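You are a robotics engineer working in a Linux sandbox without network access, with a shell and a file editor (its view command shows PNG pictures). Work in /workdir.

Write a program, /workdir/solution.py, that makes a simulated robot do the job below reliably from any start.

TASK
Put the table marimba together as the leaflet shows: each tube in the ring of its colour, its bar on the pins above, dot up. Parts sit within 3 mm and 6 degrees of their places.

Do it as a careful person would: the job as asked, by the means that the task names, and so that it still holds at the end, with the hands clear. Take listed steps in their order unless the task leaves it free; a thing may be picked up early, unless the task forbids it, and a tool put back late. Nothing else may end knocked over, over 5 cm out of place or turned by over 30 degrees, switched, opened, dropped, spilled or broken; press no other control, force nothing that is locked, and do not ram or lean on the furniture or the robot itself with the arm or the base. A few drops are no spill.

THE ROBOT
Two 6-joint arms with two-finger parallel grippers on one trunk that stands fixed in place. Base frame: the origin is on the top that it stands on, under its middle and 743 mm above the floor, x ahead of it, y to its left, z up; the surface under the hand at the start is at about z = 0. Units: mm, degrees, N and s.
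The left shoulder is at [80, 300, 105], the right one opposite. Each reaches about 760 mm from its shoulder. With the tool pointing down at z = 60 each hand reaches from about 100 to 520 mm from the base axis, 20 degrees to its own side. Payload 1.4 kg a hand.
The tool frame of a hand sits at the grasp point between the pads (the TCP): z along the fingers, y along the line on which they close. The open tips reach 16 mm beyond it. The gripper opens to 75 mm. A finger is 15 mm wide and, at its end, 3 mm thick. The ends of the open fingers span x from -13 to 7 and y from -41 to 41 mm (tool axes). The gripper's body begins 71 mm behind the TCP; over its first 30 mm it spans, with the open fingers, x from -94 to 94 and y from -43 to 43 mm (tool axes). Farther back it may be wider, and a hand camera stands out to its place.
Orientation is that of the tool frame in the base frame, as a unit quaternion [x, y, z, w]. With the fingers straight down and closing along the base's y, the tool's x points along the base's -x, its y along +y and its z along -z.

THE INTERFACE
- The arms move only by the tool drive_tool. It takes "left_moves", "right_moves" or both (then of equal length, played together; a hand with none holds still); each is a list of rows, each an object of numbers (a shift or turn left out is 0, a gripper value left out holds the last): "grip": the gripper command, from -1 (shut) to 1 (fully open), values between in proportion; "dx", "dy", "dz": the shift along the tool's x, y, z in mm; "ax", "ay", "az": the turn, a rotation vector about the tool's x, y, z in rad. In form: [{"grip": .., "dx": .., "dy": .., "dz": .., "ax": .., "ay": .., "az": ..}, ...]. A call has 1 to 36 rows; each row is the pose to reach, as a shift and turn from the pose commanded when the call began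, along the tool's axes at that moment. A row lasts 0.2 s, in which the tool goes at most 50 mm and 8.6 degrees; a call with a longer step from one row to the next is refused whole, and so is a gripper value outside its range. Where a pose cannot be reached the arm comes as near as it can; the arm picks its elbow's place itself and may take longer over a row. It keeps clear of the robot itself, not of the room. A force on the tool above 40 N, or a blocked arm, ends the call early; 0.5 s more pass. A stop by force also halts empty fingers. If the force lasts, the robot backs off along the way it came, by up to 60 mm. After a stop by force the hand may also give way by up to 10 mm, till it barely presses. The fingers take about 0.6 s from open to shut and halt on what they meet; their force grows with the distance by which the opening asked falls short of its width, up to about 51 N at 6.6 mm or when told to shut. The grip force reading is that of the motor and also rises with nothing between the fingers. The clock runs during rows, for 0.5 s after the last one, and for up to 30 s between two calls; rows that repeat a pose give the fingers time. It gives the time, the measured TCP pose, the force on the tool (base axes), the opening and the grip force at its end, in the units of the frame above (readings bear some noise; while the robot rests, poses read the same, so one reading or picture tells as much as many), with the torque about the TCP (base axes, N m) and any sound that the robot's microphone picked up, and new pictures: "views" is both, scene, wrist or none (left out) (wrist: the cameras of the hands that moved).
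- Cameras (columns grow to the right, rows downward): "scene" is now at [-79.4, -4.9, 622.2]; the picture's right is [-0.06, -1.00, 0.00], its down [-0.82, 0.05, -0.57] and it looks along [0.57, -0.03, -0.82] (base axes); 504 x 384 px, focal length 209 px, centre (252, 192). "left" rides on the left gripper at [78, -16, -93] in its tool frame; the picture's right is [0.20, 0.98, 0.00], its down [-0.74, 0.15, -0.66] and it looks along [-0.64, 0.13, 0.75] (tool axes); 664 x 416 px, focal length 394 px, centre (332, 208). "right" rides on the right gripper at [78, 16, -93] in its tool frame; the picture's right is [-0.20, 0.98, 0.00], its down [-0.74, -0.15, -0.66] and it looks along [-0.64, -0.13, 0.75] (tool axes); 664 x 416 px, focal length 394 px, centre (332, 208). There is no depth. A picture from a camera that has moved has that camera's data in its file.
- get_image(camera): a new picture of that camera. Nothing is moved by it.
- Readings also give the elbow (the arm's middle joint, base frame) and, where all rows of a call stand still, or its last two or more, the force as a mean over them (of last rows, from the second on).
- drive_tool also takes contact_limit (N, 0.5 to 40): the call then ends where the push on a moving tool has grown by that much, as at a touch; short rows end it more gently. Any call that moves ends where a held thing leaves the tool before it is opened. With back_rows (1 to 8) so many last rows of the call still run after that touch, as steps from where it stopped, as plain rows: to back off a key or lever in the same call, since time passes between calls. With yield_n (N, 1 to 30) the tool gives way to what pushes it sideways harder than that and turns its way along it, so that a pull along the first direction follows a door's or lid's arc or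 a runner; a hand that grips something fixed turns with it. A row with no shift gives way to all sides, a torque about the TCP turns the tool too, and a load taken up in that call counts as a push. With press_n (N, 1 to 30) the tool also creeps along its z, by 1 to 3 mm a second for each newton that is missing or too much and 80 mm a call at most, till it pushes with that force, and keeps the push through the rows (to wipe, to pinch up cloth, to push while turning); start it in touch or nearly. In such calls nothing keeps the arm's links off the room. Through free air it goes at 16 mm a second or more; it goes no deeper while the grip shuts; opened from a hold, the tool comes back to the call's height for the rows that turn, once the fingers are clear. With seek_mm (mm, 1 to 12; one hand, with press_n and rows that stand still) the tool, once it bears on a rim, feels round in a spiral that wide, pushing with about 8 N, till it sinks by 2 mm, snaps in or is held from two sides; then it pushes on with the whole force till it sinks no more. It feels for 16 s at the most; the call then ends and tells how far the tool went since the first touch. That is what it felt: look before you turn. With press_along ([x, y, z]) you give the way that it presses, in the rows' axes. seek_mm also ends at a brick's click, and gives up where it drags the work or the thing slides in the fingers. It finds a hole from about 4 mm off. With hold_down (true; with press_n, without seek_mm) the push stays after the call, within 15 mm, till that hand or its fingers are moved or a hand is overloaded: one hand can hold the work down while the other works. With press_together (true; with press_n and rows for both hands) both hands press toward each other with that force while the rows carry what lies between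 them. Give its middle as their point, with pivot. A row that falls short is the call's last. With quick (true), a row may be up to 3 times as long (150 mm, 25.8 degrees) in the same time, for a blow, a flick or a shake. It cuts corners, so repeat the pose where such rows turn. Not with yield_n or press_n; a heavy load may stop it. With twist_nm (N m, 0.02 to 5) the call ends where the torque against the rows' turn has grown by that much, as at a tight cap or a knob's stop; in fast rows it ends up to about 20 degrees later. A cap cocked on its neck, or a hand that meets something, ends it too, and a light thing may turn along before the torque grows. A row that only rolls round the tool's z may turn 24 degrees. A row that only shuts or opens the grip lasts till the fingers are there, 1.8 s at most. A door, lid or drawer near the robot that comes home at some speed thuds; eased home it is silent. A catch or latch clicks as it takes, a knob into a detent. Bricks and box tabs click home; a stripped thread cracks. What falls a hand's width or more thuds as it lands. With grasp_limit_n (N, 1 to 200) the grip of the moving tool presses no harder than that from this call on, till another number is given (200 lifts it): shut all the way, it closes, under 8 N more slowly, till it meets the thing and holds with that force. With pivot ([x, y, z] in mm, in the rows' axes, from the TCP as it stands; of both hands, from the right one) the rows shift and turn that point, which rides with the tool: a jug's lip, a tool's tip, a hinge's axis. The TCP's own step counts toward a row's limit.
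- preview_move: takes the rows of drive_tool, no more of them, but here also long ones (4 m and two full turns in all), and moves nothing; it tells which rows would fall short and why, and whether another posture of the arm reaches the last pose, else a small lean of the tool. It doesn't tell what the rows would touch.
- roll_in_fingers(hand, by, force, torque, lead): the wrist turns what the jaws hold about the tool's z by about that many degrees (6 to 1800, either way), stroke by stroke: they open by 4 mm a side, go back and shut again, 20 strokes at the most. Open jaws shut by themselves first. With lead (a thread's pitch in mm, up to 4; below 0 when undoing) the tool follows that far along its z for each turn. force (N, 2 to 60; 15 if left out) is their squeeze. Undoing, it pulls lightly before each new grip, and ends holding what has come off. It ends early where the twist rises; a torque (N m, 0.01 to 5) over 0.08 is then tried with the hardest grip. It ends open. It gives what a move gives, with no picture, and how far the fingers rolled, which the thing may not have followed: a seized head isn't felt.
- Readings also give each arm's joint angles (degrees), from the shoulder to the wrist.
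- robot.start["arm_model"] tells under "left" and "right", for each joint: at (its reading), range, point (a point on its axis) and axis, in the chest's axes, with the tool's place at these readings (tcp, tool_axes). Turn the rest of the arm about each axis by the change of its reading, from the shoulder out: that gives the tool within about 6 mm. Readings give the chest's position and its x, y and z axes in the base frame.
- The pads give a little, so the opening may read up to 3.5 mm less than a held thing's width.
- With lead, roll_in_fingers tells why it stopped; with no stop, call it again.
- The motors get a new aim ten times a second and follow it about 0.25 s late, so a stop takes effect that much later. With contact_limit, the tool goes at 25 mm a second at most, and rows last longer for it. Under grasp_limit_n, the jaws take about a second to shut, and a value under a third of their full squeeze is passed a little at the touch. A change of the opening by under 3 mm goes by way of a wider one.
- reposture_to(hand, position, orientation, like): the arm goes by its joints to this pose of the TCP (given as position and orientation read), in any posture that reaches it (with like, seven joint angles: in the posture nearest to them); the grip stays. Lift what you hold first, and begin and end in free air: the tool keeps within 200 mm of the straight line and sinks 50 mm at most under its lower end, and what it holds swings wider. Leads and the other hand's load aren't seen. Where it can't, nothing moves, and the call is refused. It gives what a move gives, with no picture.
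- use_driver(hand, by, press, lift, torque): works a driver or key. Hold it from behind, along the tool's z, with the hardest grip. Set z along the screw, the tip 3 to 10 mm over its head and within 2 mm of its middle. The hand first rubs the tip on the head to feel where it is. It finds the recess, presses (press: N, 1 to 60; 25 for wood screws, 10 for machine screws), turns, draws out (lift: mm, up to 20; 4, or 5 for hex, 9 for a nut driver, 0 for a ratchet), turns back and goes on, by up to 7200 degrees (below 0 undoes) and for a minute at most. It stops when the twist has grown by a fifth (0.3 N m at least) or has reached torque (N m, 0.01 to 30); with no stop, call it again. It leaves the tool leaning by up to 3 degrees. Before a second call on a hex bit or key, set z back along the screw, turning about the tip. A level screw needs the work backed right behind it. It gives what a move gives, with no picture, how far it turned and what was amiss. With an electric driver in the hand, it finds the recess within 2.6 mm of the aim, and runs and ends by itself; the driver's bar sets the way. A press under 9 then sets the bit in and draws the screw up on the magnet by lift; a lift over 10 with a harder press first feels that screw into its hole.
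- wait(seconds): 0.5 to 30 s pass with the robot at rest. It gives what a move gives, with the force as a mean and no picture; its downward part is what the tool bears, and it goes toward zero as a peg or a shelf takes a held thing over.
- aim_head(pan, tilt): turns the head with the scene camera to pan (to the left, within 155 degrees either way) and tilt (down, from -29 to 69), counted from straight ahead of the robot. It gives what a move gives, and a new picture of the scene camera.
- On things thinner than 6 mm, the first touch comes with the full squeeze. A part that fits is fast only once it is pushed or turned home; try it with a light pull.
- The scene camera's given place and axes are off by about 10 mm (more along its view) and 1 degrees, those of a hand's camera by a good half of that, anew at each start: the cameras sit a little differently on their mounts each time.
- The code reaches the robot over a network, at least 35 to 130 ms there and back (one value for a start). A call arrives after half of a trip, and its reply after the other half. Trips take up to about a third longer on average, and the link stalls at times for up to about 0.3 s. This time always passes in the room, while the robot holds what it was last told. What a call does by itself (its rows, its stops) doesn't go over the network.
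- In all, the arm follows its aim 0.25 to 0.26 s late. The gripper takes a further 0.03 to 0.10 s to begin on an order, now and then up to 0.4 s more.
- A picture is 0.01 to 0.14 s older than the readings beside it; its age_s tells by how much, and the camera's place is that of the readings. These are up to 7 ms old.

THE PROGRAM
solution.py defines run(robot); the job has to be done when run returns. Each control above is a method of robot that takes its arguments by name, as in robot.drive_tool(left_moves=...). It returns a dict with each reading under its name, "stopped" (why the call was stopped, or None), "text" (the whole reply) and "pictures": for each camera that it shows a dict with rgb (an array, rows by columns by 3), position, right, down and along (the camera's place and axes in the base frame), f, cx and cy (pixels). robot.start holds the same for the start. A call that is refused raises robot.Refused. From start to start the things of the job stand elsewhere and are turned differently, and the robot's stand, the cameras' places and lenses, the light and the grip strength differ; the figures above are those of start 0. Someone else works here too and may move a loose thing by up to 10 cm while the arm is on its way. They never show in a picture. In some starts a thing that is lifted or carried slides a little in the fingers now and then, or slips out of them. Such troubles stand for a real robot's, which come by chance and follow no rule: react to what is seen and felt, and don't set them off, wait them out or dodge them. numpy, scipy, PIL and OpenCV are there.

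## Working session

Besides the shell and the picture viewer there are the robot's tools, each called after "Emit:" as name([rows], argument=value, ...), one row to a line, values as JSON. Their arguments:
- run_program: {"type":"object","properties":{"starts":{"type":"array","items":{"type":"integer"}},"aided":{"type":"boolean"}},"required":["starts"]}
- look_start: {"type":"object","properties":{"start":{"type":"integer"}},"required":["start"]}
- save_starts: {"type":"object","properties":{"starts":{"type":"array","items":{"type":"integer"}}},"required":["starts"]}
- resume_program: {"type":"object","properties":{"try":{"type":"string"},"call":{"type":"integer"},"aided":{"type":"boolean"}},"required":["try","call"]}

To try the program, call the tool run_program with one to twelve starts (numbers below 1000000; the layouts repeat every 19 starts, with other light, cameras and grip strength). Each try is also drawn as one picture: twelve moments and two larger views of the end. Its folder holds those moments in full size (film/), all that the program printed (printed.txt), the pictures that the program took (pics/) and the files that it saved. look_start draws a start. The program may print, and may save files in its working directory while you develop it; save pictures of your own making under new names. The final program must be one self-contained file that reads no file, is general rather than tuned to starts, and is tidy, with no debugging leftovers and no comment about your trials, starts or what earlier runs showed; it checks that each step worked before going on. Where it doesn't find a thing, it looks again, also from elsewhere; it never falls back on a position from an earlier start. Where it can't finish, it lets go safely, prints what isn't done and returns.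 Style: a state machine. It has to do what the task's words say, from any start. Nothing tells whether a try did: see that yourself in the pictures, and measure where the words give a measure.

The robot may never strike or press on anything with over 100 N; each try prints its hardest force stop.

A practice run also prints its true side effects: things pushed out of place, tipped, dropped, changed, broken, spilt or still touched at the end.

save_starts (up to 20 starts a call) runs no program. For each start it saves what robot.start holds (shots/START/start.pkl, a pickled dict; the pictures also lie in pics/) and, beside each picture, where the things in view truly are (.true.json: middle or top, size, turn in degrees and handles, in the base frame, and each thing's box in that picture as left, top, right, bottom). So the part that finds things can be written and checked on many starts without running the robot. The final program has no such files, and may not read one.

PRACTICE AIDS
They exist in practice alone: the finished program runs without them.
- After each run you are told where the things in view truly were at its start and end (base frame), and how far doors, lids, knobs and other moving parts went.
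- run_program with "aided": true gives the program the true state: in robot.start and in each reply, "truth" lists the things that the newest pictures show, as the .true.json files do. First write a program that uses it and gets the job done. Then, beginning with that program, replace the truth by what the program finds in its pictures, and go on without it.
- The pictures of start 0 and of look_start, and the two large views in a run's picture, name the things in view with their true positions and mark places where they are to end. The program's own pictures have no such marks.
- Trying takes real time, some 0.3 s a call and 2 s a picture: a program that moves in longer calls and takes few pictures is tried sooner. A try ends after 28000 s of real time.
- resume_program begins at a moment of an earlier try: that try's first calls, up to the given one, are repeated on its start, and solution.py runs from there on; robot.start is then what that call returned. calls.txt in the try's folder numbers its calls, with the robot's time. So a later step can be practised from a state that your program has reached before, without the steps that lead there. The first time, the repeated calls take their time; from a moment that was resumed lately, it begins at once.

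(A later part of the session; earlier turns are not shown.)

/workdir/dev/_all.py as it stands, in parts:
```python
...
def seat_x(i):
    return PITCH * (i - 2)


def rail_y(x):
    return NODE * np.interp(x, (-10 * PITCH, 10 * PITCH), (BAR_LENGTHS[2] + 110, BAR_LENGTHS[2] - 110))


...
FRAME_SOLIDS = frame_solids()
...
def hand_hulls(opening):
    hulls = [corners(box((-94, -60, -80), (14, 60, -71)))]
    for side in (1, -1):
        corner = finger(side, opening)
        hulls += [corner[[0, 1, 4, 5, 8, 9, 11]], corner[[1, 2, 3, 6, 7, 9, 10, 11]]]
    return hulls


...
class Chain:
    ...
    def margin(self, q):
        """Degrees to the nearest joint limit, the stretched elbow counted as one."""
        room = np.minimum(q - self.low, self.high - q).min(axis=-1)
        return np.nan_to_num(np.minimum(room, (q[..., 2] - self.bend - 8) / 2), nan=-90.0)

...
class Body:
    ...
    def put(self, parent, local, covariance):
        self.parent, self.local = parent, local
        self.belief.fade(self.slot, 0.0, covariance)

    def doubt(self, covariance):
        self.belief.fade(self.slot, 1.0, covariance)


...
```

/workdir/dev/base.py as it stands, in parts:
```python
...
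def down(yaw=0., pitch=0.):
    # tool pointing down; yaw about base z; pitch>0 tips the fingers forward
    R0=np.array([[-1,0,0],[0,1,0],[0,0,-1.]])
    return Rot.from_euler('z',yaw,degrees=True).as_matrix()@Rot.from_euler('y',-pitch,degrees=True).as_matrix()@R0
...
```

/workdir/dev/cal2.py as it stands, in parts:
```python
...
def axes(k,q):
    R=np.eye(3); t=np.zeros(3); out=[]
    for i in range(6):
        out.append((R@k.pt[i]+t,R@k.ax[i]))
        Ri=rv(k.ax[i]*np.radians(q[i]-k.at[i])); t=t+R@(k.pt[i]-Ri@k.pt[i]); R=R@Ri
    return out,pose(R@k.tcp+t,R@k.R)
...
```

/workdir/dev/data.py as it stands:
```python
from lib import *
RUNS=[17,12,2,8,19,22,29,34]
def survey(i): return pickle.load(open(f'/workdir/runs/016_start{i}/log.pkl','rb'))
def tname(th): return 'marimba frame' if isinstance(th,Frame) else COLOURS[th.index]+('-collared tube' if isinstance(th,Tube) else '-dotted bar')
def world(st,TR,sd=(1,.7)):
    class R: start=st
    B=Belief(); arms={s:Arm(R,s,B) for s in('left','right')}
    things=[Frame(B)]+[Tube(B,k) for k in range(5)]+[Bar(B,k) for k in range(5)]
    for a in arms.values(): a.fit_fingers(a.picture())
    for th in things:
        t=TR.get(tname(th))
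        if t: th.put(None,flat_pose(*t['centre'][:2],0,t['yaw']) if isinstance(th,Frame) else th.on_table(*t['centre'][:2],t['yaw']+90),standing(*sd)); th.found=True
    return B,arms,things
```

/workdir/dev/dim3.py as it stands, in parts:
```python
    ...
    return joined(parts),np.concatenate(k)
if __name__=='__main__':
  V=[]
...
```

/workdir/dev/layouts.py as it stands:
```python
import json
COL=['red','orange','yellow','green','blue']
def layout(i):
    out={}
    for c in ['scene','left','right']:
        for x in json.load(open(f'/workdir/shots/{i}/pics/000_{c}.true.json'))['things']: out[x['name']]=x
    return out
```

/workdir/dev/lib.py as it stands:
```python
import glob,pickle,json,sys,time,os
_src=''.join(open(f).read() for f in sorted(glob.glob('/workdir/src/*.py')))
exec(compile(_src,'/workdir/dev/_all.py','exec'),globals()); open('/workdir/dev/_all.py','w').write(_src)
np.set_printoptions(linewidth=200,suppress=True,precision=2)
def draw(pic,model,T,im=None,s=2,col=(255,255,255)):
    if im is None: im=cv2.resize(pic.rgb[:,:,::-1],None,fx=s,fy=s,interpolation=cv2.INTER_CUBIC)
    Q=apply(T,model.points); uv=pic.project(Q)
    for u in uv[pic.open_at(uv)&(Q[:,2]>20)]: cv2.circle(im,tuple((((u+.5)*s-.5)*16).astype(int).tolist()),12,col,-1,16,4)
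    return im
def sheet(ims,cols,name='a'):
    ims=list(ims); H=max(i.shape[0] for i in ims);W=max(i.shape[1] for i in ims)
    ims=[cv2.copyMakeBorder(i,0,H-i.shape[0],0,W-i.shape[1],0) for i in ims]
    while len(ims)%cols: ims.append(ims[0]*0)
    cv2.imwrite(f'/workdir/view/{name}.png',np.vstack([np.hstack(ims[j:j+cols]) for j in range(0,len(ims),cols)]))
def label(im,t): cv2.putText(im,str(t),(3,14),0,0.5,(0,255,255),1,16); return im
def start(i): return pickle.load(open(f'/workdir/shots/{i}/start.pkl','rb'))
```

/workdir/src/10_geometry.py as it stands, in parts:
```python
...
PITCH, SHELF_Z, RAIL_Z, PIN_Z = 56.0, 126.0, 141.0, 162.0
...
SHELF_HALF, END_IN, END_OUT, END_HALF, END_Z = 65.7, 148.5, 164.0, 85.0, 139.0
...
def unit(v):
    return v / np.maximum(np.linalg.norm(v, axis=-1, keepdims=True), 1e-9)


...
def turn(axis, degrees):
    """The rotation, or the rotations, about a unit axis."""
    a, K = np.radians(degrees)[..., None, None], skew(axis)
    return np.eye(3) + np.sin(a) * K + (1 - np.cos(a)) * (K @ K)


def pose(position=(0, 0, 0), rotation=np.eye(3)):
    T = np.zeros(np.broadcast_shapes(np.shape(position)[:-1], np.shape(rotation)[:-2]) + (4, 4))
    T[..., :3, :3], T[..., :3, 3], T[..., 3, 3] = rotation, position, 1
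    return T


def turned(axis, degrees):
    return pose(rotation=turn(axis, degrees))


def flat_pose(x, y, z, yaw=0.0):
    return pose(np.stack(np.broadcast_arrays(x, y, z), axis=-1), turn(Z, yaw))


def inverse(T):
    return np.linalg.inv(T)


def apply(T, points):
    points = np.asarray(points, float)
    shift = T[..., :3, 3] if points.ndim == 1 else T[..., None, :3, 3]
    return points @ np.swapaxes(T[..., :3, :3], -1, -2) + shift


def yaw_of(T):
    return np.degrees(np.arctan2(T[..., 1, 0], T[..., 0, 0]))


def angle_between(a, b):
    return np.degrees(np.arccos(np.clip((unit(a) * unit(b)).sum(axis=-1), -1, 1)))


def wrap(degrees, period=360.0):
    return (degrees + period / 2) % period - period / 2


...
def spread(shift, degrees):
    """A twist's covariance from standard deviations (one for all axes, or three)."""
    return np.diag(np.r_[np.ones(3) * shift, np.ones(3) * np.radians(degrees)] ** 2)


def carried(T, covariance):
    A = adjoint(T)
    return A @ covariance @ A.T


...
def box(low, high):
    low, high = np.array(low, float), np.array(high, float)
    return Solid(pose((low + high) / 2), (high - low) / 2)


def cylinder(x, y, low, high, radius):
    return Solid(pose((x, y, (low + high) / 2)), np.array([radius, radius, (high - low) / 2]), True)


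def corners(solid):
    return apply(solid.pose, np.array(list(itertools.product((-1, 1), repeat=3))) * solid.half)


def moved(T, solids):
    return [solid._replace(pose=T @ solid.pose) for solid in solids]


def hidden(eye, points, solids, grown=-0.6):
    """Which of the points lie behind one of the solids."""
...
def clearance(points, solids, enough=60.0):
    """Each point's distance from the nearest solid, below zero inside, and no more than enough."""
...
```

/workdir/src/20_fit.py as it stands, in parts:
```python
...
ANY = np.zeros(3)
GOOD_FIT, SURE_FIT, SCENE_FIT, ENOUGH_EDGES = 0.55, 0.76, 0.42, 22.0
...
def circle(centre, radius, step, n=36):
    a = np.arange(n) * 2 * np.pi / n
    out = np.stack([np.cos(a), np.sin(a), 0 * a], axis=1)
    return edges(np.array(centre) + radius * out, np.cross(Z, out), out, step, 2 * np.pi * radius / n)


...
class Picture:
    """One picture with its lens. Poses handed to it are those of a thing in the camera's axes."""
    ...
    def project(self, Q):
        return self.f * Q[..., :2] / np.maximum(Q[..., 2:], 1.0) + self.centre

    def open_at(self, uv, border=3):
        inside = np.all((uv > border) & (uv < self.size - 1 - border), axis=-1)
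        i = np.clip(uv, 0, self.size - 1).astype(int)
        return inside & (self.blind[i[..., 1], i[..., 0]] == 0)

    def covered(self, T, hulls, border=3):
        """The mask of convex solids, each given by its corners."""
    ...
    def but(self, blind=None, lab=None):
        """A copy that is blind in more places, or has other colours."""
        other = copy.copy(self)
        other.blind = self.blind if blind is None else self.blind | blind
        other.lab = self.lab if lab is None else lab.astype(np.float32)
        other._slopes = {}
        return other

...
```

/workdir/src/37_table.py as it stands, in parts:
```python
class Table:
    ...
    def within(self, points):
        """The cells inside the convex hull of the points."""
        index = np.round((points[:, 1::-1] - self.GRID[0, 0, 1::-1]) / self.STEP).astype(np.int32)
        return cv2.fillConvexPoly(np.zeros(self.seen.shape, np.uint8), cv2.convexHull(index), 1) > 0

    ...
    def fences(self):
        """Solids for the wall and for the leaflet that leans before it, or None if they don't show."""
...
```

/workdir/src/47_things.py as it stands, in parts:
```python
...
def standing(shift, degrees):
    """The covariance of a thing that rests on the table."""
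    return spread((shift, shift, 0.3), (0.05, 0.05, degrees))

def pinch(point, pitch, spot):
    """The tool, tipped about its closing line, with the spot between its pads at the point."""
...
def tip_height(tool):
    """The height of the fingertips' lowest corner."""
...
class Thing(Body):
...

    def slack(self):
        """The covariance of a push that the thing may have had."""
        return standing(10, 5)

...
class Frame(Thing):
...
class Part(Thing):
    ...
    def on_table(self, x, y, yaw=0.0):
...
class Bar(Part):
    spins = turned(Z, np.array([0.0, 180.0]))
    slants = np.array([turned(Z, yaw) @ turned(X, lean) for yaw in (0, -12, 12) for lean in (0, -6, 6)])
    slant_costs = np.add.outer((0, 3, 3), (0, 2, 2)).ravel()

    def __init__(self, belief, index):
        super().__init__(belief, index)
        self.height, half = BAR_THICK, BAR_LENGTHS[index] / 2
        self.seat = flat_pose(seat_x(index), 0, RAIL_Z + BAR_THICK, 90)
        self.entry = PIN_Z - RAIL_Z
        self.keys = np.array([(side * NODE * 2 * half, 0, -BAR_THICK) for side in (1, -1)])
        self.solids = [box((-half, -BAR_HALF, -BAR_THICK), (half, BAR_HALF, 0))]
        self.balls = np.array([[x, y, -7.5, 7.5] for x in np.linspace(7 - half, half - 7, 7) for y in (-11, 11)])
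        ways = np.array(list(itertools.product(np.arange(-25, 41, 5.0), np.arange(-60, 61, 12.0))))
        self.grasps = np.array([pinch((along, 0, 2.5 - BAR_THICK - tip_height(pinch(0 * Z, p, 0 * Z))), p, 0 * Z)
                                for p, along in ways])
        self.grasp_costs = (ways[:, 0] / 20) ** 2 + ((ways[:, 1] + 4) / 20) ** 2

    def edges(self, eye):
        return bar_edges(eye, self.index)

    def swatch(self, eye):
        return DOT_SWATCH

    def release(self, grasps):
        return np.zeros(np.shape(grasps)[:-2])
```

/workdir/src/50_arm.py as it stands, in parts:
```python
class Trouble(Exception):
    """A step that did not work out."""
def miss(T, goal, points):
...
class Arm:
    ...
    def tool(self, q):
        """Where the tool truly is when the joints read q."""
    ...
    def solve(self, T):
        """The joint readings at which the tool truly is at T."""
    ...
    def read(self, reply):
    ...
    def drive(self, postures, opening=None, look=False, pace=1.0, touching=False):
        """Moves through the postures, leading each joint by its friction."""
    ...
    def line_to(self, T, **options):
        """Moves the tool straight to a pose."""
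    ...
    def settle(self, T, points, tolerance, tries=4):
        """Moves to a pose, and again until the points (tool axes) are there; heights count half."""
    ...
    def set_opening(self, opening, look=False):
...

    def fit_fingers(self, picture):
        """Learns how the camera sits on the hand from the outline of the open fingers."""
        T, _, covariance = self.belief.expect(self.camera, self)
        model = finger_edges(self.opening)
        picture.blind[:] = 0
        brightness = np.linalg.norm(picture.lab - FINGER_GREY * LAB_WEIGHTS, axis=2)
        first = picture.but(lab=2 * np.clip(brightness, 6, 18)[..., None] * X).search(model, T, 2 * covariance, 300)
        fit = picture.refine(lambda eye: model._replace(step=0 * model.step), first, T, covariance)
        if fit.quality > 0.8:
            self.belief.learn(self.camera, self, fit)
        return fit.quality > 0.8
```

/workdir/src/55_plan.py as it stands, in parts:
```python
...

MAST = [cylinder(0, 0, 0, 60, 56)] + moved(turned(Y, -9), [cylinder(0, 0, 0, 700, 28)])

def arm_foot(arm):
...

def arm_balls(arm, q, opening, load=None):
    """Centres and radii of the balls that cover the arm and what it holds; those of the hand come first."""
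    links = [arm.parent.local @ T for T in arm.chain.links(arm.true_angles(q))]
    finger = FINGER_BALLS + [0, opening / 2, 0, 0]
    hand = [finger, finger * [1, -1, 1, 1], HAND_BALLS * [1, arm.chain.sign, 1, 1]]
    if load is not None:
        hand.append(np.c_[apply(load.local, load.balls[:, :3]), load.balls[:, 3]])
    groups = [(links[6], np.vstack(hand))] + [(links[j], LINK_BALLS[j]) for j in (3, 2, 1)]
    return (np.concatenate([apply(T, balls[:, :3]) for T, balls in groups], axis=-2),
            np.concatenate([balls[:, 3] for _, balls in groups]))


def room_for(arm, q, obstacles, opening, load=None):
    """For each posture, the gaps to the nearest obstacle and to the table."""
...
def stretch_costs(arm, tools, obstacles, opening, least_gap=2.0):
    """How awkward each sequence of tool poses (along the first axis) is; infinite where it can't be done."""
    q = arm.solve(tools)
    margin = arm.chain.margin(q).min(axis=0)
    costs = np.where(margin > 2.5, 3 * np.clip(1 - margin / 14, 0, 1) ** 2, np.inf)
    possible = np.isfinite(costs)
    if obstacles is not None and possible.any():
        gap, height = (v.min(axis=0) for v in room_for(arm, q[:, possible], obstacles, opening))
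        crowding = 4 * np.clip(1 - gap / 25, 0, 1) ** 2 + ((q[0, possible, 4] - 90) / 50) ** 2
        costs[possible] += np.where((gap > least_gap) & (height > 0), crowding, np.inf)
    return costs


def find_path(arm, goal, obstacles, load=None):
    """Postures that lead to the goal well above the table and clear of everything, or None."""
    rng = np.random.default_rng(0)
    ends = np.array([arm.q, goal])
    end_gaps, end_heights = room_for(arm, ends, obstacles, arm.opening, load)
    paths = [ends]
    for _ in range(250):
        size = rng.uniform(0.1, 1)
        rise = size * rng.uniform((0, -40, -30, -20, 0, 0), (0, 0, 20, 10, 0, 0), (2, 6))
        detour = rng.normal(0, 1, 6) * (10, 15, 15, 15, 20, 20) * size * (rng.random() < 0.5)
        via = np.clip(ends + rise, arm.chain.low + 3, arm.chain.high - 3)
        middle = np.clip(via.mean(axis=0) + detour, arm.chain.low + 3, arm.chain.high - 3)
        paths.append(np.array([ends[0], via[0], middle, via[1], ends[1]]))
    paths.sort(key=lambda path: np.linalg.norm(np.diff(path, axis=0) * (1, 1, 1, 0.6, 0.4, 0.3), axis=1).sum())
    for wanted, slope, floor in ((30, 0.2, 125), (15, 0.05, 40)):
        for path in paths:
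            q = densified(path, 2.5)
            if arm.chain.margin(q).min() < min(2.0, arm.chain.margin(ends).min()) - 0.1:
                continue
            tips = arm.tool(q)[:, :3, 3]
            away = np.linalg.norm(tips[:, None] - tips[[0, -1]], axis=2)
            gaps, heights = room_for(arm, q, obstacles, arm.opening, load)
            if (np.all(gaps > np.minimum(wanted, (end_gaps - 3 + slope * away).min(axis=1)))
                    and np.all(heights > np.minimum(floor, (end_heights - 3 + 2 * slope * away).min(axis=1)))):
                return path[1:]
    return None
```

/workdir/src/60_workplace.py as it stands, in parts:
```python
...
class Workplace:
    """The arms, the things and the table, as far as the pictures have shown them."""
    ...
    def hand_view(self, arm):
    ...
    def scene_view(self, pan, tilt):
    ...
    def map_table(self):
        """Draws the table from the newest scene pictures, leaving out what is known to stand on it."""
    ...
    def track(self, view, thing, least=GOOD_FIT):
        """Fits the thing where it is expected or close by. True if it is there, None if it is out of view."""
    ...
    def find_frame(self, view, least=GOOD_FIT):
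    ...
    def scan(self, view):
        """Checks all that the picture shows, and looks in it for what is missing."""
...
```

```bash
cd /workdir; python - <<'E'
s=open('src/55_plan.py').read()
s=s.replace("def arm_balls(arm, q, opening, load=None):","def arm_balls(arm, q, opening, load=None):")
s=s.replace('''def find_path(arm, goal, obstacles, load=None):
    """Postures that lead to the goal well above the table and clear of everything, or None."""
    rng = np.random.default_rng(0)
    ends = np.array([arm.q, goal])
''','''def travel_cost(a, b):
    return np.linalg.norm((a - b) * (1, 1, 1, 0.6, 0.4, 0.3), axis=-1)


def find_path(arm, goal, obstacles, rng):
    """Postures that lead to the goal well above the table and clear of everything, or None."""
    ends, load = np.array([arm.q, goal]), arm.load
''')
s=s.replace("paths.sort(key=lambda path: np.linalg.norm(np.diff(path, axis=0) * (1, 1, 1, 0.6, 0.4, 0.3), axis=1).sum())","paths.sort(key=lambda path: travel_cost(path[1:], path[:-1]).sum())")
s=s.replace("costs = np.where(margin > 2.5, 3 * np.clip(1 - margin / 14, 0, 1) ** 2, np.inf)","costs = np.where(margin > 2.0, 4 * np.clip(1 - margin / 10, 0, 1) ** 2, np.inf)")
s+='''

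def raised(arm, tool, key, rise):
    """The posture with the tool higher; tipped outward about a point (tool axes) if the wrist needs that."""
    point = apply(tool, key) + rise * Z
    axis = unit(np.cross(point - arm.chain.foot, Z))
    q = arm.solve(pose(point) @ turned(axis, np.arange(0, 40, 2.0)) @ pose(rise * Z - point) @ tool)
    possible = arm.chain.margin(q) > 1.5
    if not possible.any():
        raise Trouble("a pose is out of reach")
    return q[possible.argmax()]


def sharpness(cameras, picture, points):
    """From 0 to 1, how well a hand's camera at each pose shows each point."""
    Q = apply(inverse(cameras), points)
    rays = cameras[..., None, :3, 3] - points
    distance = np.linalg.norm(rays, axis=-1)
    return (picture.open_at(picture.project(Q), 25) * (Q[..., 2] > 60) * np.clip((720 - distance) / 480, 0, 1)
            * np.clip((rays[..., 2] / distance - 0.42) / 0.3, 0, 1))


def trail(start, end, heading, steps):
    """The frame's poses while one end board is led along a straight line and the other trails."""
    poses = [start]
    for _ in range(steps):
        handle = apply(poses[-1], end * HANDLE * X) + DRAG_STEP * turn(Z, heading)[:, 0]
        axis = end * unit(handle - apply(poses[-1], -end * HANDLE * X))
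        poses.append(flat_pose(*(handle - end * HANDLE * axis), np.degrees(np.arctan2(axis[1], axis[0]))))
    return np.array(poses)
'''
s=s.replace("MAST = [","""PICK_OPENING, RELEASE_OPENING, BOARD_OPENING, STAND_OFF, HOVER, DRAG_STEP = 58.0, 46.0, 32.0, 70.0, 5.0, 20.0
HANDLE = (END_IN + END_OUT) / 2
FOOTPRINT = np.array([(x, y, 12) for x in np.linspace(-END_OUT, END_OUT, 12) for y in np.linspace(-END_HALF, END_HALF, 7)])
LANDMARKS = np.array([(seat_x(i), side * rail_y(seat_x(i)), RAIL_Z) for i in range(5) for side in (-1, 0, 1)])
MAST = [""")
open('src/55_plan.py','w').write(s)
s=open('src/50_arm.py').read()
s=s.replace('''    def fit_fingers(self, picture):''','''    def outlook(self):
        """A picture that is blind wherever the hand and its load are in the way."""
        picture = Picture(self.robot.start["pictures"][self.side])
        held = moved(self.load.local, self.load.solids) if self.load else []
        hulls = hand_hulls(self.opening if self.load else 75) + [corners(solid) for solid in held]
        return picture.but(picture.covered(inverse(self.camera.local), hulls, 14))

    def fit_fingers(self, picture):''')
open('src/50_arm.py','w').write(s)
E
cat > src/65_planner.py <<'E'


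# An errand takes a part with the tool at approach (the part's axes) to a spot on the table or, for None, its seat.
Errand = namedtuple("Errand", "cost part arm grasp approach spot")
# A drag leads the frame through poses with the tool at grasp (the frame's axes).
Drag = namedtuple("Drag", "cost arm grasp poses")
NO_ERRAND, NO_DRAG = Errand(np.inf, *[None] * 5), Drag(np.inf, *[None] * 3)


def cheapest(options):
    return min(options, key=lambda option: option.cost)


class Planner:
    """Chooses arms, grasps, spots and viewpoints. Costs tell how awkward they are."""

    def __init__(self, work):
        self.work, self.rng = work, np.random.default_rng(0)

    def picking(self, arm, part, place, *ignored, slanted=True):
        """For each grasp: the cost of taking the part from a place, and the tool's best pose in the part's axes."""
        n = len(part.slants) if slanted else 1
        centres = pose(part.grasps[:, :3, 3])
        tools = part.spins[:, None, None] @ centres @ part.slants[:n, None] @ inverse(centres) @ part.grasps
        at = place @ tools
        stretch = np.array([at, at @ pose(-STAND_OFF * Z), pose(30 * Z) @ at])
        costs = stretch_costs(arm, stretch, self.work.obstacles(arm, part, *ignored), PICK_OPENING)
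        costs = (costs + part.slant_costs[:n, None]).reshape(-1, len(part.grasps))
        return costs.min(axis=0), tools.reshape(costs.shape + (4, 4))[costs.argmin(axis=0), range(len(part.grasps))]

    def seating(self, arm, part, grasps, frame, rough=False):
        """For each grasp: the cost of seating the part, and its best spin."""
        at = frame @ part.seat @ part.spins[:, None] @ grasps
        stretch = np.array([pose((part.entry + HOVER) * Z) @ at, pose(part.release(grasps)[:, None] * Z) @ at])
        obstacles = None
        if not rough:
            earlier = self.work.parts[:self.work.parts.index(part)]
            inside = [solid for other in earlier for solid in moved(other.seat, other.solids)] + Frame.solids
            obstacles = self.work.obstacles(arm, self.work.frame, part, *earlier) + moved(frame, inside)
        costs = stretch_costs(arm, stretch, obstacles, RELEASE_OPENING, -1.0)
        if not rough:
            lens = arm.outlook()
            Q = apply(inverse(stretch[0] @ arm.camera.local) @ frame, LANDMARKS)
            costs += 4 * np.exp(-(lens.open_at(lens.project(Q)) & (Q[..., 2] > 30)).sum(axis=-1) / 3)
        return costs.min(axis=0), part.spins[costs.argmin(axis=0)]

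    def seat_costs(self, part, frame, rough=False):
        return np.array([self.seating(arm, part, part.grasps, frame, rough)[0] for arm in self.work.arms]) + part.grasp_costs

    def direct(self, part):
        """The errand that takes the part straight to its seat."""
        seats, options = self.seat_costs(part, self.work.frame.place()), [NO_ERRAND]
        for arm, seat in zip(self.work.arms, seats):
            costs, approaches = self.picking(arm, part, part.place())
            g = (costs + seat).argmin()
            options.append(Errand(costs[g] + seat[g], part, arm, part.grasps[g], approaches[g], None))
        return cheapest(options)

    def free_spots(self, part, avoid):
        """Poses for the part on bare table, and how crowded each is."""
        work, table = self.work, self.work.table
        room = table.room(table.seen & ~table.bare) * table.within(np.array(work.footholds))
        x, y, _ = self.rng.permutation(table.GRID[table.bare & (room > 35)])[:1500].T
        spots = part.on_table(x, y, self.rng.uniform(0, 180, len(x)))
        points = apply(spots, part.balls[:, :3])
        obstacles = MAST + work.fences + work.solids(part) + avoid + [s for arm in work.arms for s in arm_foot(arm)]
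        gaps = (clearance(points, obstacles, 110.0) - part.balls[:, 3]).min(axis=1)
        free = (gaps > 30) & (table.at(room, points).min(axis=1) > 30)
        return spots[free], 3 * np.clip(1 - gaps[free] / 90, 0, 1)

    def relay(self, part, frame, avoid):
        """The errand that takes the part to a spot from which it can be seated in the frame at that pose."""
        arms, best = self.work.arms, NO_ERRAND
        picks = [self.picking(arm, part, part.place()) for arm in arms]
        first = np.array([costs for costs, _ in picks]) + part.grasp_costs / 2
        seats = self.seat_costs(part, frame)
        for n, (spot, crowding) in enumerate(zip(*self.free_spots(part, avoid))):
            if n > (40 if best.cost < 30 else 160) or np.isinf(first.min()):
                break
            there = np.array([self.picking(arm, part, spot, slanted=False)[0] for arm in arms])
            a, g = np.unravel_index((first + there).argmin(), first.shape)
            onward = min((there + seats).min(), 40 + np.minimum((there + part.grasp_costs).min(axis=1), 15).sum())
            cost = first[a, g] + there[a, g] + onward + crowding
            best = cheapest([best, Errand(cost, part, arms[a], part.grasps[g], picks[a][1][g], spot)])
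        return best

    def make_room(self, part):
        """The errand that takes away a neighbour which keeps both hands from the part."""
        for other in sorted(self.work.loose(), key=lambda p: np.linalg.norm(p.place()[:2, 3] - part.place()[:2, 3]))[1:4]:
            if any(np.isfinite(self.picking(arm, part, part.place(), other)[0].min()) for arm in self.work.arms):
                return self.relay(other, self.work.frame.place(), [cylinder(*part.place()[:2, 3], 0, 100, 120)])
        return NO_ERRAND

    def setting_down(self, arm, spot):
        """The pose on the table for what the arm holds: the spot if that can be reached, else a free one."""
        part = arm.load
        spots, crowding = self.free_spots(part, [])
        if spot is not None:
            spots, crowding = np.r_[[spot], spots], np.r_[-20, crowding]
        places = spots[:60, None] @ part.spins
        at = places @ inverse(part.local)
        stretch = np.array([at, at @ pose(-40 * Z), pose(30 * Z) @ at])
        costs = stretch_costs(arm, stretch, self.work.obstacles(arm), PICK_OPENING) + crowding[:60, None]
        if not np.isfinite(costs).any():
            raise Trouble(f"there is no place to put the {part.name} down")
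        return places[np.unravel_index(costs.argmin(), costs.shape)]

    def reach_cost(self, frame):
        """How awkward the worst of the seats that are left would be with the frame at that pose."""
        loose = self.work.loose()
        bars = [part for part in loose if isinstance(part, Bar)]
        return max(self.seat_costs(part, frame, rough=True).min() for part in {loose[0], *bars[::2], loose[-1]})

    def swept(self, poses):
        return [solid for T in poses for solid in moved(T, [box((-END_OUT, -END_HALF, 0), (END_OUT, END_HALF, PIN_Z))])]

    def in_the_way(self, poses):
        """The parts that the frame would meet."""
        first, later = self.swept(poses[:1]), self.swept(poses[1:])
        gaps = {part: [(clearance(apply(part.place(), part.balls[:, :3]), solids) - part.balls[:, 3]).min()
                       for solids in (first, later)] for part in self.work.loose()}
        return [part for part, (now, then) in gaps.items() if then < min(20, now - 3)]

    def drag(self):
        """The least pull at an end board that brings every seat within easy reach."""
        work, table, start = self.work, self.work.table, self.work.frame.place()
        room = table.room(table.seen & ~table.bare)
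        fixed = MAST + work.fences + [solid for arm in work.arms for solid in arm_foot(arm)]
        best = NO_DRAG
        for end, swerve in itertools.product((1, -1), range(-105, 106, 15)):
            poses = trail(start, end, yaw_of(start) + 90 * (1 - end) + swerve, 15)
            points = apply(poses, FOOTPRINT)
            gaps = np.minimum(clearance(points, fixed), table.at(room, points)).min(axis=1)
            grasps = np.array([flat_pose(end * HANDLE, 0, 0, side) @ pinch(0 * Z, pitch, 0 * Z)
                               for side in (90, -90) for pitch in range(-20, 41, 10)])
            grasps = pose((SHELF_Z + 2.5 - tip_height(grasps))[:, None] * Z) @ grasps
            for n in range(2, len(poses)):
                stretch = np.r_[poses[:n + 1, None] @ grasps, poses[[0, n], None] @ grasps @ pose(-35 * Z)]
                obstacles = [work.obstacles(arm, work.frame, *work.frame.seated) for arm in work.arms]
                holds = np.array([stretch_costs(arm, stretch, solids, BOARD_OPENING) for arm, solids in zip(work.arms, obstacles)])
                cost = holds.min() / 2 + n / 4 + abs(swerve) / 90 + 1.5 * len(self.in_the_way(poses[:n + 1]))
                if gaps[n] < min(22, gaps[0] - 6) or cost >= best.cost:
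                    break
                a, g = np.unravel_index(holds.argmin(), holds.shape)
                best = cheapest([best, Drag(cost + 2 * self.reach_cost(poses[n]), work.arms[a], grasps[g], poses[:n + 1])])
        return best

    def lookouts(self, arm, points, weights, then=None, roll=(-110, 110), height=135.0):
        """Safe postures from which the hand's camera sees much of the points, best first: (gain, posture)."""
        q = self.rng.uniform((-80, -45, 25, 10, 35, roll[0]), (130, 55, 140, 85, 145, roll[1]), (5000, 6))
        if then is not None:
            q[2000:] = then + self.rng.normal(size=(3000, 6)) * (12, 18, 18, 20, 20, 30)
        q = q[(arm.chain.margin(q) > 3) & (np.abs(arm.chain.tool(q)[:, 2, 3] - height - 130) < 130)]
        cameras = arm.tool(q) @ arm.camera.local
        seen = sharpness(cameras, arm.outlook(), points)
        detours = travel_cost(arm.q, q) / 1000 + (0 if then is None else travel_cost(q, then) / 120)
        order = np.argsort(-(seen @ weights) * np.exp(-detours))[:400]
        obstacles = self.work.obstacles(arm)
        gaps, heights = room_for(arm, q[order], obstacles, arm.opening, arm.load)
        order = order[(gaps > 40) & (heights > height)][:30]
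        screens = MAST + moved(self.work.frame.place(), FRAME_SOLIDS) + arm_foot(arm)
        gains = [(seen[i] * ~hidden(cameras[i, :3, 3], points, screens)) @ weights * np.exp(-detours[i]) for i in order]
        return sorted(zip(gains, q[order]), key=lambda option: -option[0])
E
cat > src/70_job.py <<'E'


# ---------------------------------------------------------------- the job

class Job:
    """The state machine. Each state is a method that returns the next one."""

    FINGERTIPS = np.array([[0, 25, 15], [0, -25, 15]], float)
    NUDGES = np.array([(0, 0, 0), (0, 0, 0), (1, 0, 0), (-1, 0, 0), (0, 1, 0), (0, -1, 0),
                       (1, 1, 0), (-1, -1, 0), (1, -1, 0), (-1, 1, 0)]) * 2.0
    MOST_STEPS, MOST_TROUBLES = 250, 20

    def __init__(self, robot):
        self.robot, self.work = robot, Workplace(robot)
        self.planner = Planner(self.work)
        self.errand, self.drag, self.calibrated = NO_ERRAND, NO_DRAG, False

    def run(self):
        state, troubles = self.wake, 0
        for _ in range(self.MOST_STEPS):
            try:
                state = state()
            except (Trouble, self.robot.Refused) as trouble:
                print(f"{state.__name__}: {trouble}")
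                state, troubles = self.recover, troubles + 1
            if state is None:
                return
            if troubles > self.MOST_TROUBLES:
                break
        self.give_up()

    # ---- moves that the states share

    def travel(self, arm, posture, **options):
        """Takes the arm to a posture, once the other arm is out of the way."""
        self.park(self.work.other(arm))
        self.follow_path(arm, posture, **options)

    def follow_path(self, arm, posture, **options):
        path = None if np.isnan(posture).any() else find_path(arm, posture, self.work.obstacles(arm), self.planner.rng)
        if path is None:
            raise Trouble(f"the {arm.side} arm has no clear way")
        arm.drive(path, **options)
        self.check_load(arm)

    def park(self, *arms):
        for arm in arms:
            if np.abs(arm.q - arm.PARKED).max() > 3:
                self.follow_path(arm, arm.PARKED)

    def check_load(self, arm):
        if arm.load and not -6 < arm.opening - arm.load.width < 3:
            raise Trouble(f"the {arm.load.name} is not in the fingers")

    def look_from(self, arm, lookouts):
        """Goes to the first of the lookouts that has a clear way, and returns the view from there."""
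        self.park(self.work.other(arm))
        for _, posture in lookouts[:4]:
            path = find_path(arm, posture, self.work.obstacles(arm), self.planner.rng)
            if path is not None:
                arm.drive(path, opening=None if arm.load else 75, look=True)
                self.check_load(arm)
                return self.work.hand_view(arm)
        raise Trouble(f"the {arm.side} arm has no place to look from")

    def look_at_frame(self, arm, **options):
        points = apply(self.work.frame.place(), LANDMARKS)
        view = self.look_from(arm, self.planner.lookouts(arm, points, np.ones(len(points)), **options))
        self.watch_load(arm, view)
        self.work.scan(view)
        return view

    def watch(self, arm, thing):
        """Fits a thing in the hand's picture, and fails if it is not there."""
        if self.work.track(self.work.hand_view(arm), thing) is False:
            thing.found = False
            raise Trouble(f"the {thing.name} is not where it was")

    def watch_load(self, arm, view):
        if arm.load:
            arm.load.doubt(spread(0.15, 0.15))
            if not self.work.track(view, arm.load):
                raise Trouble(f"the {arm.load.name} has shifted in the fingers")

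    def close_in(self, arm, thing, approach, stand_off, opening):
        """Brings the open fingers around a thing, aiming anew from each picture."""
        def goal(back):
            return thing.place() @ approach @ pose(-back * Z)

        self.travel(arm, arm.solve(goal(stand_off)), opening=opening, look=True)
        for back in (stand_off, 25):
            if back < stand_off:
                arm.settle(goal(back), self.FINGERTIPS, 2.0)
            before = goal(0)
            self.watch(arm, thing)
            if miss(before, goal(0), self.FINGERTIPS) > 25:
                raise Trouble(f"the {thing.name} has been moved")
        arm.line_to(goal(0), pace=0.6, touching=True)
        if miss(arm.place(), goal(0), self.FINGERTIPS) > 4:
            raise Trouble(f"the fingers do not get around the {thing.name}")
        arm.settle(goal(0), self.FINGERTIPS, 1.2, 2)

    def back_off(self, arm, distance=60.0, **options):
        """Draws the hand back along its fingers."""
        arm.line_to(arm.place() @ pose(-15 * Z), pace=0.6, touching=True)
        arm.drive([raised(arm, arm.place() @ pose((15 - distance) * Z), 0 * Z, 0)], **options)

    def let_go(self, arm, parent, place, covariance, opening):
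        part, arm.load = arm.load, None
        part.put(parent, place, covariance)
        arm.set_opening(opening)
        self.back_off(arm, look=True)

    # ---- the states

    def wake(self):
        """Learns how the cameras sit on the hands, and folds the arms up out of the scene camera's view."""
        for arm in self.work.arms:
            if not arm.fit_fingers(arm.picture()):
                print(f"The {arm.side} camera does not show its fingers well.")
            folded = np.r_[arm.q[0], arm.PARKED[1:]]
            arm.drive([arm.q - [0, 30, 0, 0, 0, 0], folded, arm.PARKED])
        return self.survey

    def survey(self):
        """Finds the frame, the wall and the leaflet with the scene camera."""
        work = self.work
        self.park(*work.arms)
        work.scenes.clear()
        for pan, tilt in ((0, 55), (25, 45), (-25, 45), (0, 68)):
            view = work.scene_view(pan, tilt)
            if not (work.frame.found and work.track(view, work.frame, SCENE_FIT)):
                work.find_frame(view, SCENE_FIT)
            work.map_table()
            work.fences = work.table.fences() or work.fences
            if work.frame.found and work.fences:
                return self.choose if self.calibrated else self.calibrate
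        raise Trouble("the frame or the wall behind the table does not show")

    def calibrate(self):
        """Learns each arm's errors from views of the frame."""
        for arm in self.work.arms:
            for roll in ((-30, 30), (45, 110), (-110, -45)):
                self.look_at_frame(arm, roll=roll, height=190.0)
        self.calibrated = True
        return self.survey

    def search(self):
        """Looks for lost parts with the hands' cameras, first where the scene camera shows wood or nothing."""
        work, table = self.work, self.work.table
        top = table.within(np.r_[table.GRID[table.room(~table.bare) > 25], work.footholds])
        feet = np.array([arm.chain.foot for arm in work.arms])
        near = np.linalg.norm(table.GRID[:, :, None] - feet, axis=-1).min(axis=-1) < 800
        free = clearance(table.GRID + 30 * Z, MAST + work.fences + work.solids()) > 10
        likely = np.where(table.seen, np.where(table.bare, 0.003, np.where(table.wooden, 1.0, 0.2)), 0.08)
        weights = cv2.blur(likely * (top & near & free), (3, 3))[1::3, 1::3]
        points, weights = table.GRID[1::3, 1::3][weights > 1e-4] + 35 * Z, weights[weights > 1e-4]
        for _ in range(14):
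            options = {arm: self.planner.lookouts(arm, points, weights) or [(0, None)] for arm in work.arms}
            arm = max(options, key=lambda arm: options[arm][0][0] * (1 if np.allclose(arm.q, arm.PARKED, atol=3) else 1.6))
            view = self.look_from(arm, options[arm])
            work.scan(view)
            if all(part.found for part in work.parts):
                return self.choose
            eye = arm.camera.place()
            seen = sharpness(eye, view.picture, points) * ~hidden(eye[:3, 3], points, work.frame.obstacles())
            weights = weights * (1 - 0.9 * np.clip(3 * seen, 0, 1))
        raise Trouble("not found: " + ", ".join(part.name for part in work.parts if not part.found))

    def choose(self):
        """Decides what comes next."""
        work, planner = self.work, self.planner
        fresh = all(np.allclose(arm.q, arm.PARKED, atol=3) for arm in work.arms) and work.scenes
        if not all(thing.found for thing in work.things):
            return self.search if fresh and work.frame.found else self.survey
        if not work.loose():
            return self.inspect
        part, frame = work.loose()[0], work.frame.place()
        out_of_reach = planner.reach_cost(frame) > 5
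        self.errand = NO_ERRAND if out_of_reach else planner.direct(part)
        if self.errand.cost < 18:
            return self.fetch
        if not fresh:
            return self.survey
        if out_of_reach:
            self.drag = planner.drag()
            if np.isinf(self.drag.cost):
                raise Trouble("the frame can't be brought within reach")
            in_the_way = planner.in_the_way(self.drag.poses)
            if not in_the_way:
                return self.drag_frame
            self.errand = planner.relay(in_the_way[0], self.drag.poses[-1], planner.swept(self.drag.poses))
        else:
            self.errand = cheapest([self.errand, planner.relay(part, frame, [])])
            if np.isinf(self.errand.cost):
                self.errand = planner.make_room(part)
        if np.isinf(self.errand.cost):
            raise Trouble(f"no hand can take the {part.name} to its place")
        return self.fetch

    def drag_frame(self):
        """Pulls the frame nearer by an end board."""
        frame, (_, arm, grasp, poses) = self.work.frame, self.drag
        self.look_at_frame(arm, then=arm.solve(poses[0] @ grasp @ pose(-35 * Z)))
        if miss(frame.place(), poses[0], FOOTPRINT) > 15:
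            return self.choose
        self.close_in(arm, frame, grasp, 35, BOARD_OPENING)
        arm.set_opening(0)
        if abs(arm.opening + 2 - (END_OUT - END_IN)) > 4:
            raise Trouble("the fingers have missed the end board")
        hold = inverse(frame.place()) @ arm.place()
        arm.drive(arm.solve(poses[1:] @ hold), pace=0.3, touching=True)
        frame.put(None, flat_pose(*apply(arm.place() @ inverse(hold), 0 * Z)[:2], 0, yaw_of(poses[-1])), standing(12, 5))
        arm.line_to(arm.place(), touching=True)
        arm.set_opening(BOARD_OPENING)
        self.back_off(arm, 45)
        self.look_at_frame(arm, then=arm.q)
        return self.choose

    def fetch(self):
        """Takes the errand's part."""
        work, (_, part, arm, grasp, approach, spot) = self.work, self.errand
        before = [thing.place() for thing in work.things]
        points = apply(part.place(), np.r_[[0 * Z], circle(0 * Z, 70, ANY, 8).points])
        then = arm.solve(part.place() @ approach @ pose(-STAND_OFF * Z))
        work.scan(self.look_from(arm, self.planner.lookouts(arm, points, np.r_[8, np.ones(8)], then)))
        if any(not thing.found or np.linalg.norm(thing.place()[:3, 3] - T[:3, 3]) > 20 for thing, T in zip(work.things, before)):
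            return self.choose
        self.close_in(arm, part, approach, STAND_OFF, PICK_OPENING)
        shift = apply(inverse(grasp) @ inverse(approach @ inverse(grasp)), 0 * Z) - (inverse(arm.place()) @ part.place())[:3, 3]
        arm.set_opening(0)
        part.put(arm, inverse(grasp), carried(grasp, spread((2, 0.7, 2), (1.0, 0.7, 1.0))))
        arm.load = part
        self.check_load(arm)
        arm.line_to(pose(30 * Z) @ arm.place(), pace=0.6)
        self.check_load(arm)
        work.scenes.clear()
        return self.seat if spot is None else self.set_down

    def set_down(self):
        """Puts the held part on the table."""
        work, arm = self.work, self.errand.arm
        part = arm.load
        self.watch_load(arm, work.hand_view(arm))
        place = self.planner.setting_down(arm, self.errand.spot)
        self.travel(arm, arm.solve(pose(30 * Z) @ place @ inverse(part.local)), look=True)
        self.watch_load(arm, work.hand_view(arm))
        keys = apply(part.local, part.keys)
        arm.settle(pose(6 * Z) @ place @ inverse(part.local), keys, 1.5)
        arm.line_to(pose(-1.5 * Z) @ place @ inverse(part.local), pace=0.3, touching=True)
        now = part.place()
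        self.let_go(arm, None, part.on_table(*now[:2, 3], yaw_of(now)), standing(3, 2), PICK_OPENING)
        self.watch(arm, part)
        return self.choose

    def seat(self):
        """Puts the held part into its seat: lines it up just above, feels it in, and lets it down."""
        work, frame, arm = self.work, self.work.frame, self.errand.arm
        part = arm.load

        def goal(height, nudge=0.0):
            return pose(height * Z + nudge) @ frame.place() @ part.seat @ spin @ inverse(part.local)

        spin = self.planner.seating(arm, part, inverse(part.local)[None], frame.place())[1][0]
        self.look_at_frame(arm, then=arm.solve(goal(part.entry + HOVER)), height=115.0)
        (cost,), (spin,) = self.planner.seating(arm, part, inverse(part.local)[None], frame.place())
        if np.isinf(cost):
            return self.set_down
        keys = apply(part.local, part.keys)
        rise = PIN_Z + 18 - apply(goal(part.entry + HOVER), keys)[:, 2].min()
        self.travel(arm, raised(arm, goal(part.entry + HOVER), keys.mean(axis=0), rise), look=True)
        for nudge in self.NUDGES:
            for n in range(4):
                view = work.hand_view(arm)
                self.watch_load(arm, view)
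                self.watch(arm, frame)
                keys = apply(part.local, part.keys)
                off = miss(arm.place(), goal(part.entry + HOVER, nudge), keys)
                arm.settle(goal(part.entry + HOVER, nudge), keys, 0.6, 5)
                if off < 3:
                    break
            arm.line_to(goal(part.entry - 9, nudge), pace=0.3, touching=True)
            if (apply(arm.place(), keys) - apply(goal(part.entry - 9), keys))[:, 2].max() < 4.5:
                break
            arm.line_to(goal(part.entry + HOVER), pace=0.5)
        else:
            raise Trouble(f"the {part.name} does not go in")
        release = part.release(inverse(part.local))
        arm.line_to(goal(release - 1, nudge), pace=0.5, touching=True)
        self.check_load(arm)
        if (apply(arm.place(), keys) - apply(goal(release), keys))[:, 2].max() > 8:
            raise Trouble(f"the {part.name} is stuck")
        self.let_go(arm, frame, part.seat @ spin, spread(1.5, 1.5), RELEASE_OPENING)
        return self.verify

    def verify(self):
        """Checks that the part sits in its seat."""
        work, arm, part = self.work, self.errand.arm, self.errand.part
        self.watch(arm, work.frame)
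        self.watch(arm, part)
        if not part.in_seat():
            raise Trouble(f"the {part.name} does not sit right")
        work.frame.seated.append(part)
        print(f"The {part.name} is in place.")
        return self.choose

    def inspect(self):
        """Takes a last look at the bars and clears the hands away."""
        work, arm = self.work, self.errand.arm
        view = self.look_at_frame(arm)
        for part in work.parts[5:]:
            work.frame.seated.remove(part)
            part.doubt(spread(1, 1))
            part.found = work.track(view, part) is not False
            if not (part.found and part.in_seat()):
                raise Trouble(f"the {part.name} does not sit right")
            work.frame.seated.append(part)
        self.park(*work.arms)
        print("The marimba is put together.")

    def recover(self):
        """Gets the hands free and away, so that the job can go on from a new survey."""
        for arm in self.work.arms:
            if arm.load and -6 < arm.opening - arm.load.width < 3:
                self.errand = self.errand._replace(spot=None)
                bottom = apply(arm.load.place(), arm.load.keys)[:, 2].min()
                if self.work.frame.found and clearance(arm.load.place()[None, :3, 3], self.work.frame.obstacles(), 130.0)[0] < 125:
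                    arm.drive([raised(arm, arm.place(), 0 * Z, np.clip(PIN_Z + 15 - bottom, 0, 140))], pace=0.5)
                return self.set_down
            if arm.load:
                arm.load.put(None, arm.load.on_table(*arm.place()[:2, 3]), standing(50, 20))
                arm.load.found, arm.load = False, None
            if np.abs(arm.q - arm.PARKED).max() > 3:
                if arm.opening < BOARD_OPENING - 3:
                    arm.set_opening(BOARD_OPENING)
                self.back_off(arm, 45)
        return self.survey

    def give_up(self):
        print("Not in place:", ", ".join(part.name for part in self.work.loose()))


def run(robot):
    Job(robot).run()
E
python - <<'E'
s=open('/workdir/src/47_things.py').read()
s=s.replace('''    def slack(self):
        return standing(10, 8) if''','''    def in_seat(self):
        """Whether the part, riding on the frame, is well within what the task allows."""
        off = inverse(self.seat) @ self.local
        return np.linalg.norm(off[:3, 3]) < 2.8 and angle_between(off[:3, 2], Z) < 4.5

    def slack(self):
        return standing(10, 8) if''')
s=s.replace("slants = np.array([turned(Z, yaw) @ turned(X, lean) for yaw","slants = np.array([pose(abs(lean) / 3 * Z, turn(Z, yaw) @ turn(X, lean)) for yaw")
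open('/workdir/src/47_things.py','w').write(s)
s=open('/workdir/src/70_job.py').read()
a=s.index("        shift = apply(inverse(grasp)"); b=s.index("        arm.set_opening(0)\n        part.put")
s=s[:a]+s[b:]
open('/workdir/src/70_job.py','w').write(s)
E
cat > dev/pl1.py <<'E'
from lib import *
from layouts import layout
import data
EXTRA={}
def full_layout(i):
    L={}
    for k in range(i%19,59,19): L.update(layout(k))
    for k in data.RUNS:
        if k%19==i%19: L.update(data.survey(k)[1][-1]['truth'])
    return L
def truth_work(i):
    w=Workplace(type('R',(),dict(start=start(i)))); L=full_layout(i)
    for a in w.arms: a.q=a.PARKED.copy()
    for th in w.things:
        t=L.get(data.tname(th))
        if t: th.local=flat_pose(*t['centre'][:2],0,t['yaw']) if th is w.frame else th.on_table(*t['centre'][:2],t['yaw']+90); th.found=True; w.footholds.append(th.local[:3,3])
    tin=L['beeswax tin lid']; Wl=flat_pose(*tin['centre'][:2],0,tin['yaw']+90); t=L.get('leaflet')
    P=flat_pose(*t['centre'][:2],0,t['yaw']+90) if t else Wl@pose((-30,590,0))
    w.fences=moved(Wl@pose((160,0,0)),[box((-10,-3000,0),(500,3000,1500))])+moved(P@pose((-96,0,0))@turned(Y,20),[box((-8,-230,-10),(130,230,300))])
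    tb=w.table; tb.seen[:]=True; G=apply(inverse(Wl),tb.GRID); tb.bare[:]=(G[...,0]<160)&(G[...,0]>-740)&(G[...,1]>-420)&(G[...,1]<880)&(np.hypot(G[...,0],G[...,1])>45)&~((abs(G[...,0]+20)<115)&(abs(G[...,1]+205)<40))
    return w
if __name__=='__main__':
  for i in map(int,sys.argv[1:]):
    w=truth_work(i); P=Planner(w); t=time.time(); F=w.frame.place(); rc=P.reach_cost(F); out=[f'{i}: reach {rc:.1f}']
    missing=[p for p in w.parts if not p.found]
    for p in missing: p.local=pose((2000,2000,0))
    if rc>5:
        d=P.drag(); out.append(f'DRAG {d.cost:.1f}')
        if np.isfinite(d.cost):
            out.append(f'{d.arm.side} n{len(d.poses)-1} yaw{wrap(yaw_of(d.poses[-1])-yaw_of(F)):.0f} r{P.reach_cost(d.poses[-1]):.1f} ({time.time()-t:.0f}s)')
            for p in P.in_the_way(d.poses):
                e=P.relay(p,d.poses[-1],P.swept(d.poses)); out.append(f'[{p.name} {e.cost:.0f}]')
                if np.isfinite(e.cost): p.local=e.spot
            w.frame.local=F=d.poses[-1]
    for p in w.parts:
        if p in missing: out.append('?')
        else:
            e=P.direct(p); s=''
            if e.cost>18:
                e2=P.relay(p,F,[]); s=f'{e.cost:.0f}~{e2.cost:.0f}>'
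                if e2.cost<e.cost: p.local=e2.spot; e=P.direct(p)
            out.append(s+(f'{e.arm.side[0].upper()}{e.cost:.0f}/p{angle_between(e.grasp[:3,2],-Z):.0f}' if np.isfinite(e.cost) else 'FAIL'))
        p.put(w.frame,p.seat,spread(1,1)); p.found=True; w.frame.seated.append(p)
    print(*out,f'{time.time()-t:.0f}s',flush=True)
E
cd dev; (python pl1.py 0 1 2 3 4 5 6 7 8 > /tmp/a.txt 2>&1 &) ; python pl1.py 9 10 11 12 13 14 15 16 17 18 > /tmp/b.txt 2>&1; sleep 20; cat /tmp/a.txt /tmp/b.txt
```

```text
0: reach inf DRAG 7.4 left n7 yaw-5 r1.9 (14s) [yellow bar 5] L15/p50 R5/p20 R4/p15 L6/p30 R4/p15 R5/p20 L7/p40 R3/p15 R3/p15 L6/p25 44s
1: reach 8.9 DRAG 6.7 right n6 yaw20 r2.1 (4s) L7/p25 L6/p30 L4/p15 L4/p15 R5/p25 R8/p40 L4/p20 L4/p15 L4/p20 L4/p20 17s
2: reach 1.9 L5/p25 R6/p25 L5/p25 L6/p25 R4/p15 L3/p15 L13/p25 R4/p20 R9/p15 inf~4>R3/p15 17s
3: reach 1.9 L6/p25 R5/p25 L5/p15 L4/p15 L4/p20 R8/p20 L3/p15 L4/p15 inf~4>L3/p15 L3/p15 27s
Traceback (most recent call last):
  File "/workdir/dev/pl1.py", line 24, in <module>
    w=truth_work(i); P=Planner(w); t=time.time(); F=w.frame.place(); rc=P.reach_cost(F); out=[f'{i}: reach {rc:.1f}']
  File "/workdir/dev/pl1.py", line 17, in truth_work
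    tin=L['beeswax tin lid']; Wl=flat_pose(*tin['centre'][:2],0,tin['yaw']+90); t=L.get('leaflet')
        ~^^^^^^^^^^^^^^^^^^^
KeyError: 'beeswax tin lid'
9: reach 1.9 ? L5/p20 L4/p15 ? R4/p20 R5/p25 L4/p15 R3/p20 R3/p20 L3/p15 9s
10: reach 2.7 L7/p25 L12/p45 L4/p15 L4/p15 L4/p20 L9/p35 L5/p25 R7/p40 L9/p15 L4/p20 17s
11: reach 1.7 ? R8/p35 L8/p15 L6/p20 R4/p15 L14/p40 L3/p15 L3/p15 L9/p30 L4/p25 15s
12: reach 2.5 L6/p25 L5/p20 L6/p15 L8/p15 L8/p35 R4/p25 L4/p15 inf~inf>FAIL L5/p30 L7/p20 8s
13: reach 1.7 L5/p20 R5/p20 L4/p15 L5/p20 ? R3/p15 L3/p15 R3/p15 R3/p20 L5/p30 7s
14: reach inf DRAG 7.6 right n9 yaw0 r1.9 (14s) [yellow bar 4] ? R5/p20 L5/p25 L5/p20 R4/p15 R6/p15 R3/p15 R3/p15 R3/p15 L3/p15 29s
15: reach 1.6 L6/p20 R5/p20 L5/p20 L5/p25 R4/p15 R3/p15 L7/p30 R3/p10 R4/p10 inf~7>R6/p25 22s
16: reach inf DRAG 9.9 left n12 yaw-8 r1.8 (9s) [red tube 5] [orange bar 6] L5/p20 R5/p25 L5/p20 L5/p20 R6/p25 R4/p15 L3/p15 R3/p20 R5/p25 L6/p20 23s
17: reach 2.0 19~14>L7/p25 L5/p20 L5/p25 L4/p15 L6/p20 L4/p20 L6/p15 L3/p15 L3/p15 L3/p15 11s
18: reach 3.1 L5/p25 R5/p20 L5/p20 L5/p25 R6/p25 R3/p15 L3/p15 R3/p20 R4/p25 L7/p40 5s
```

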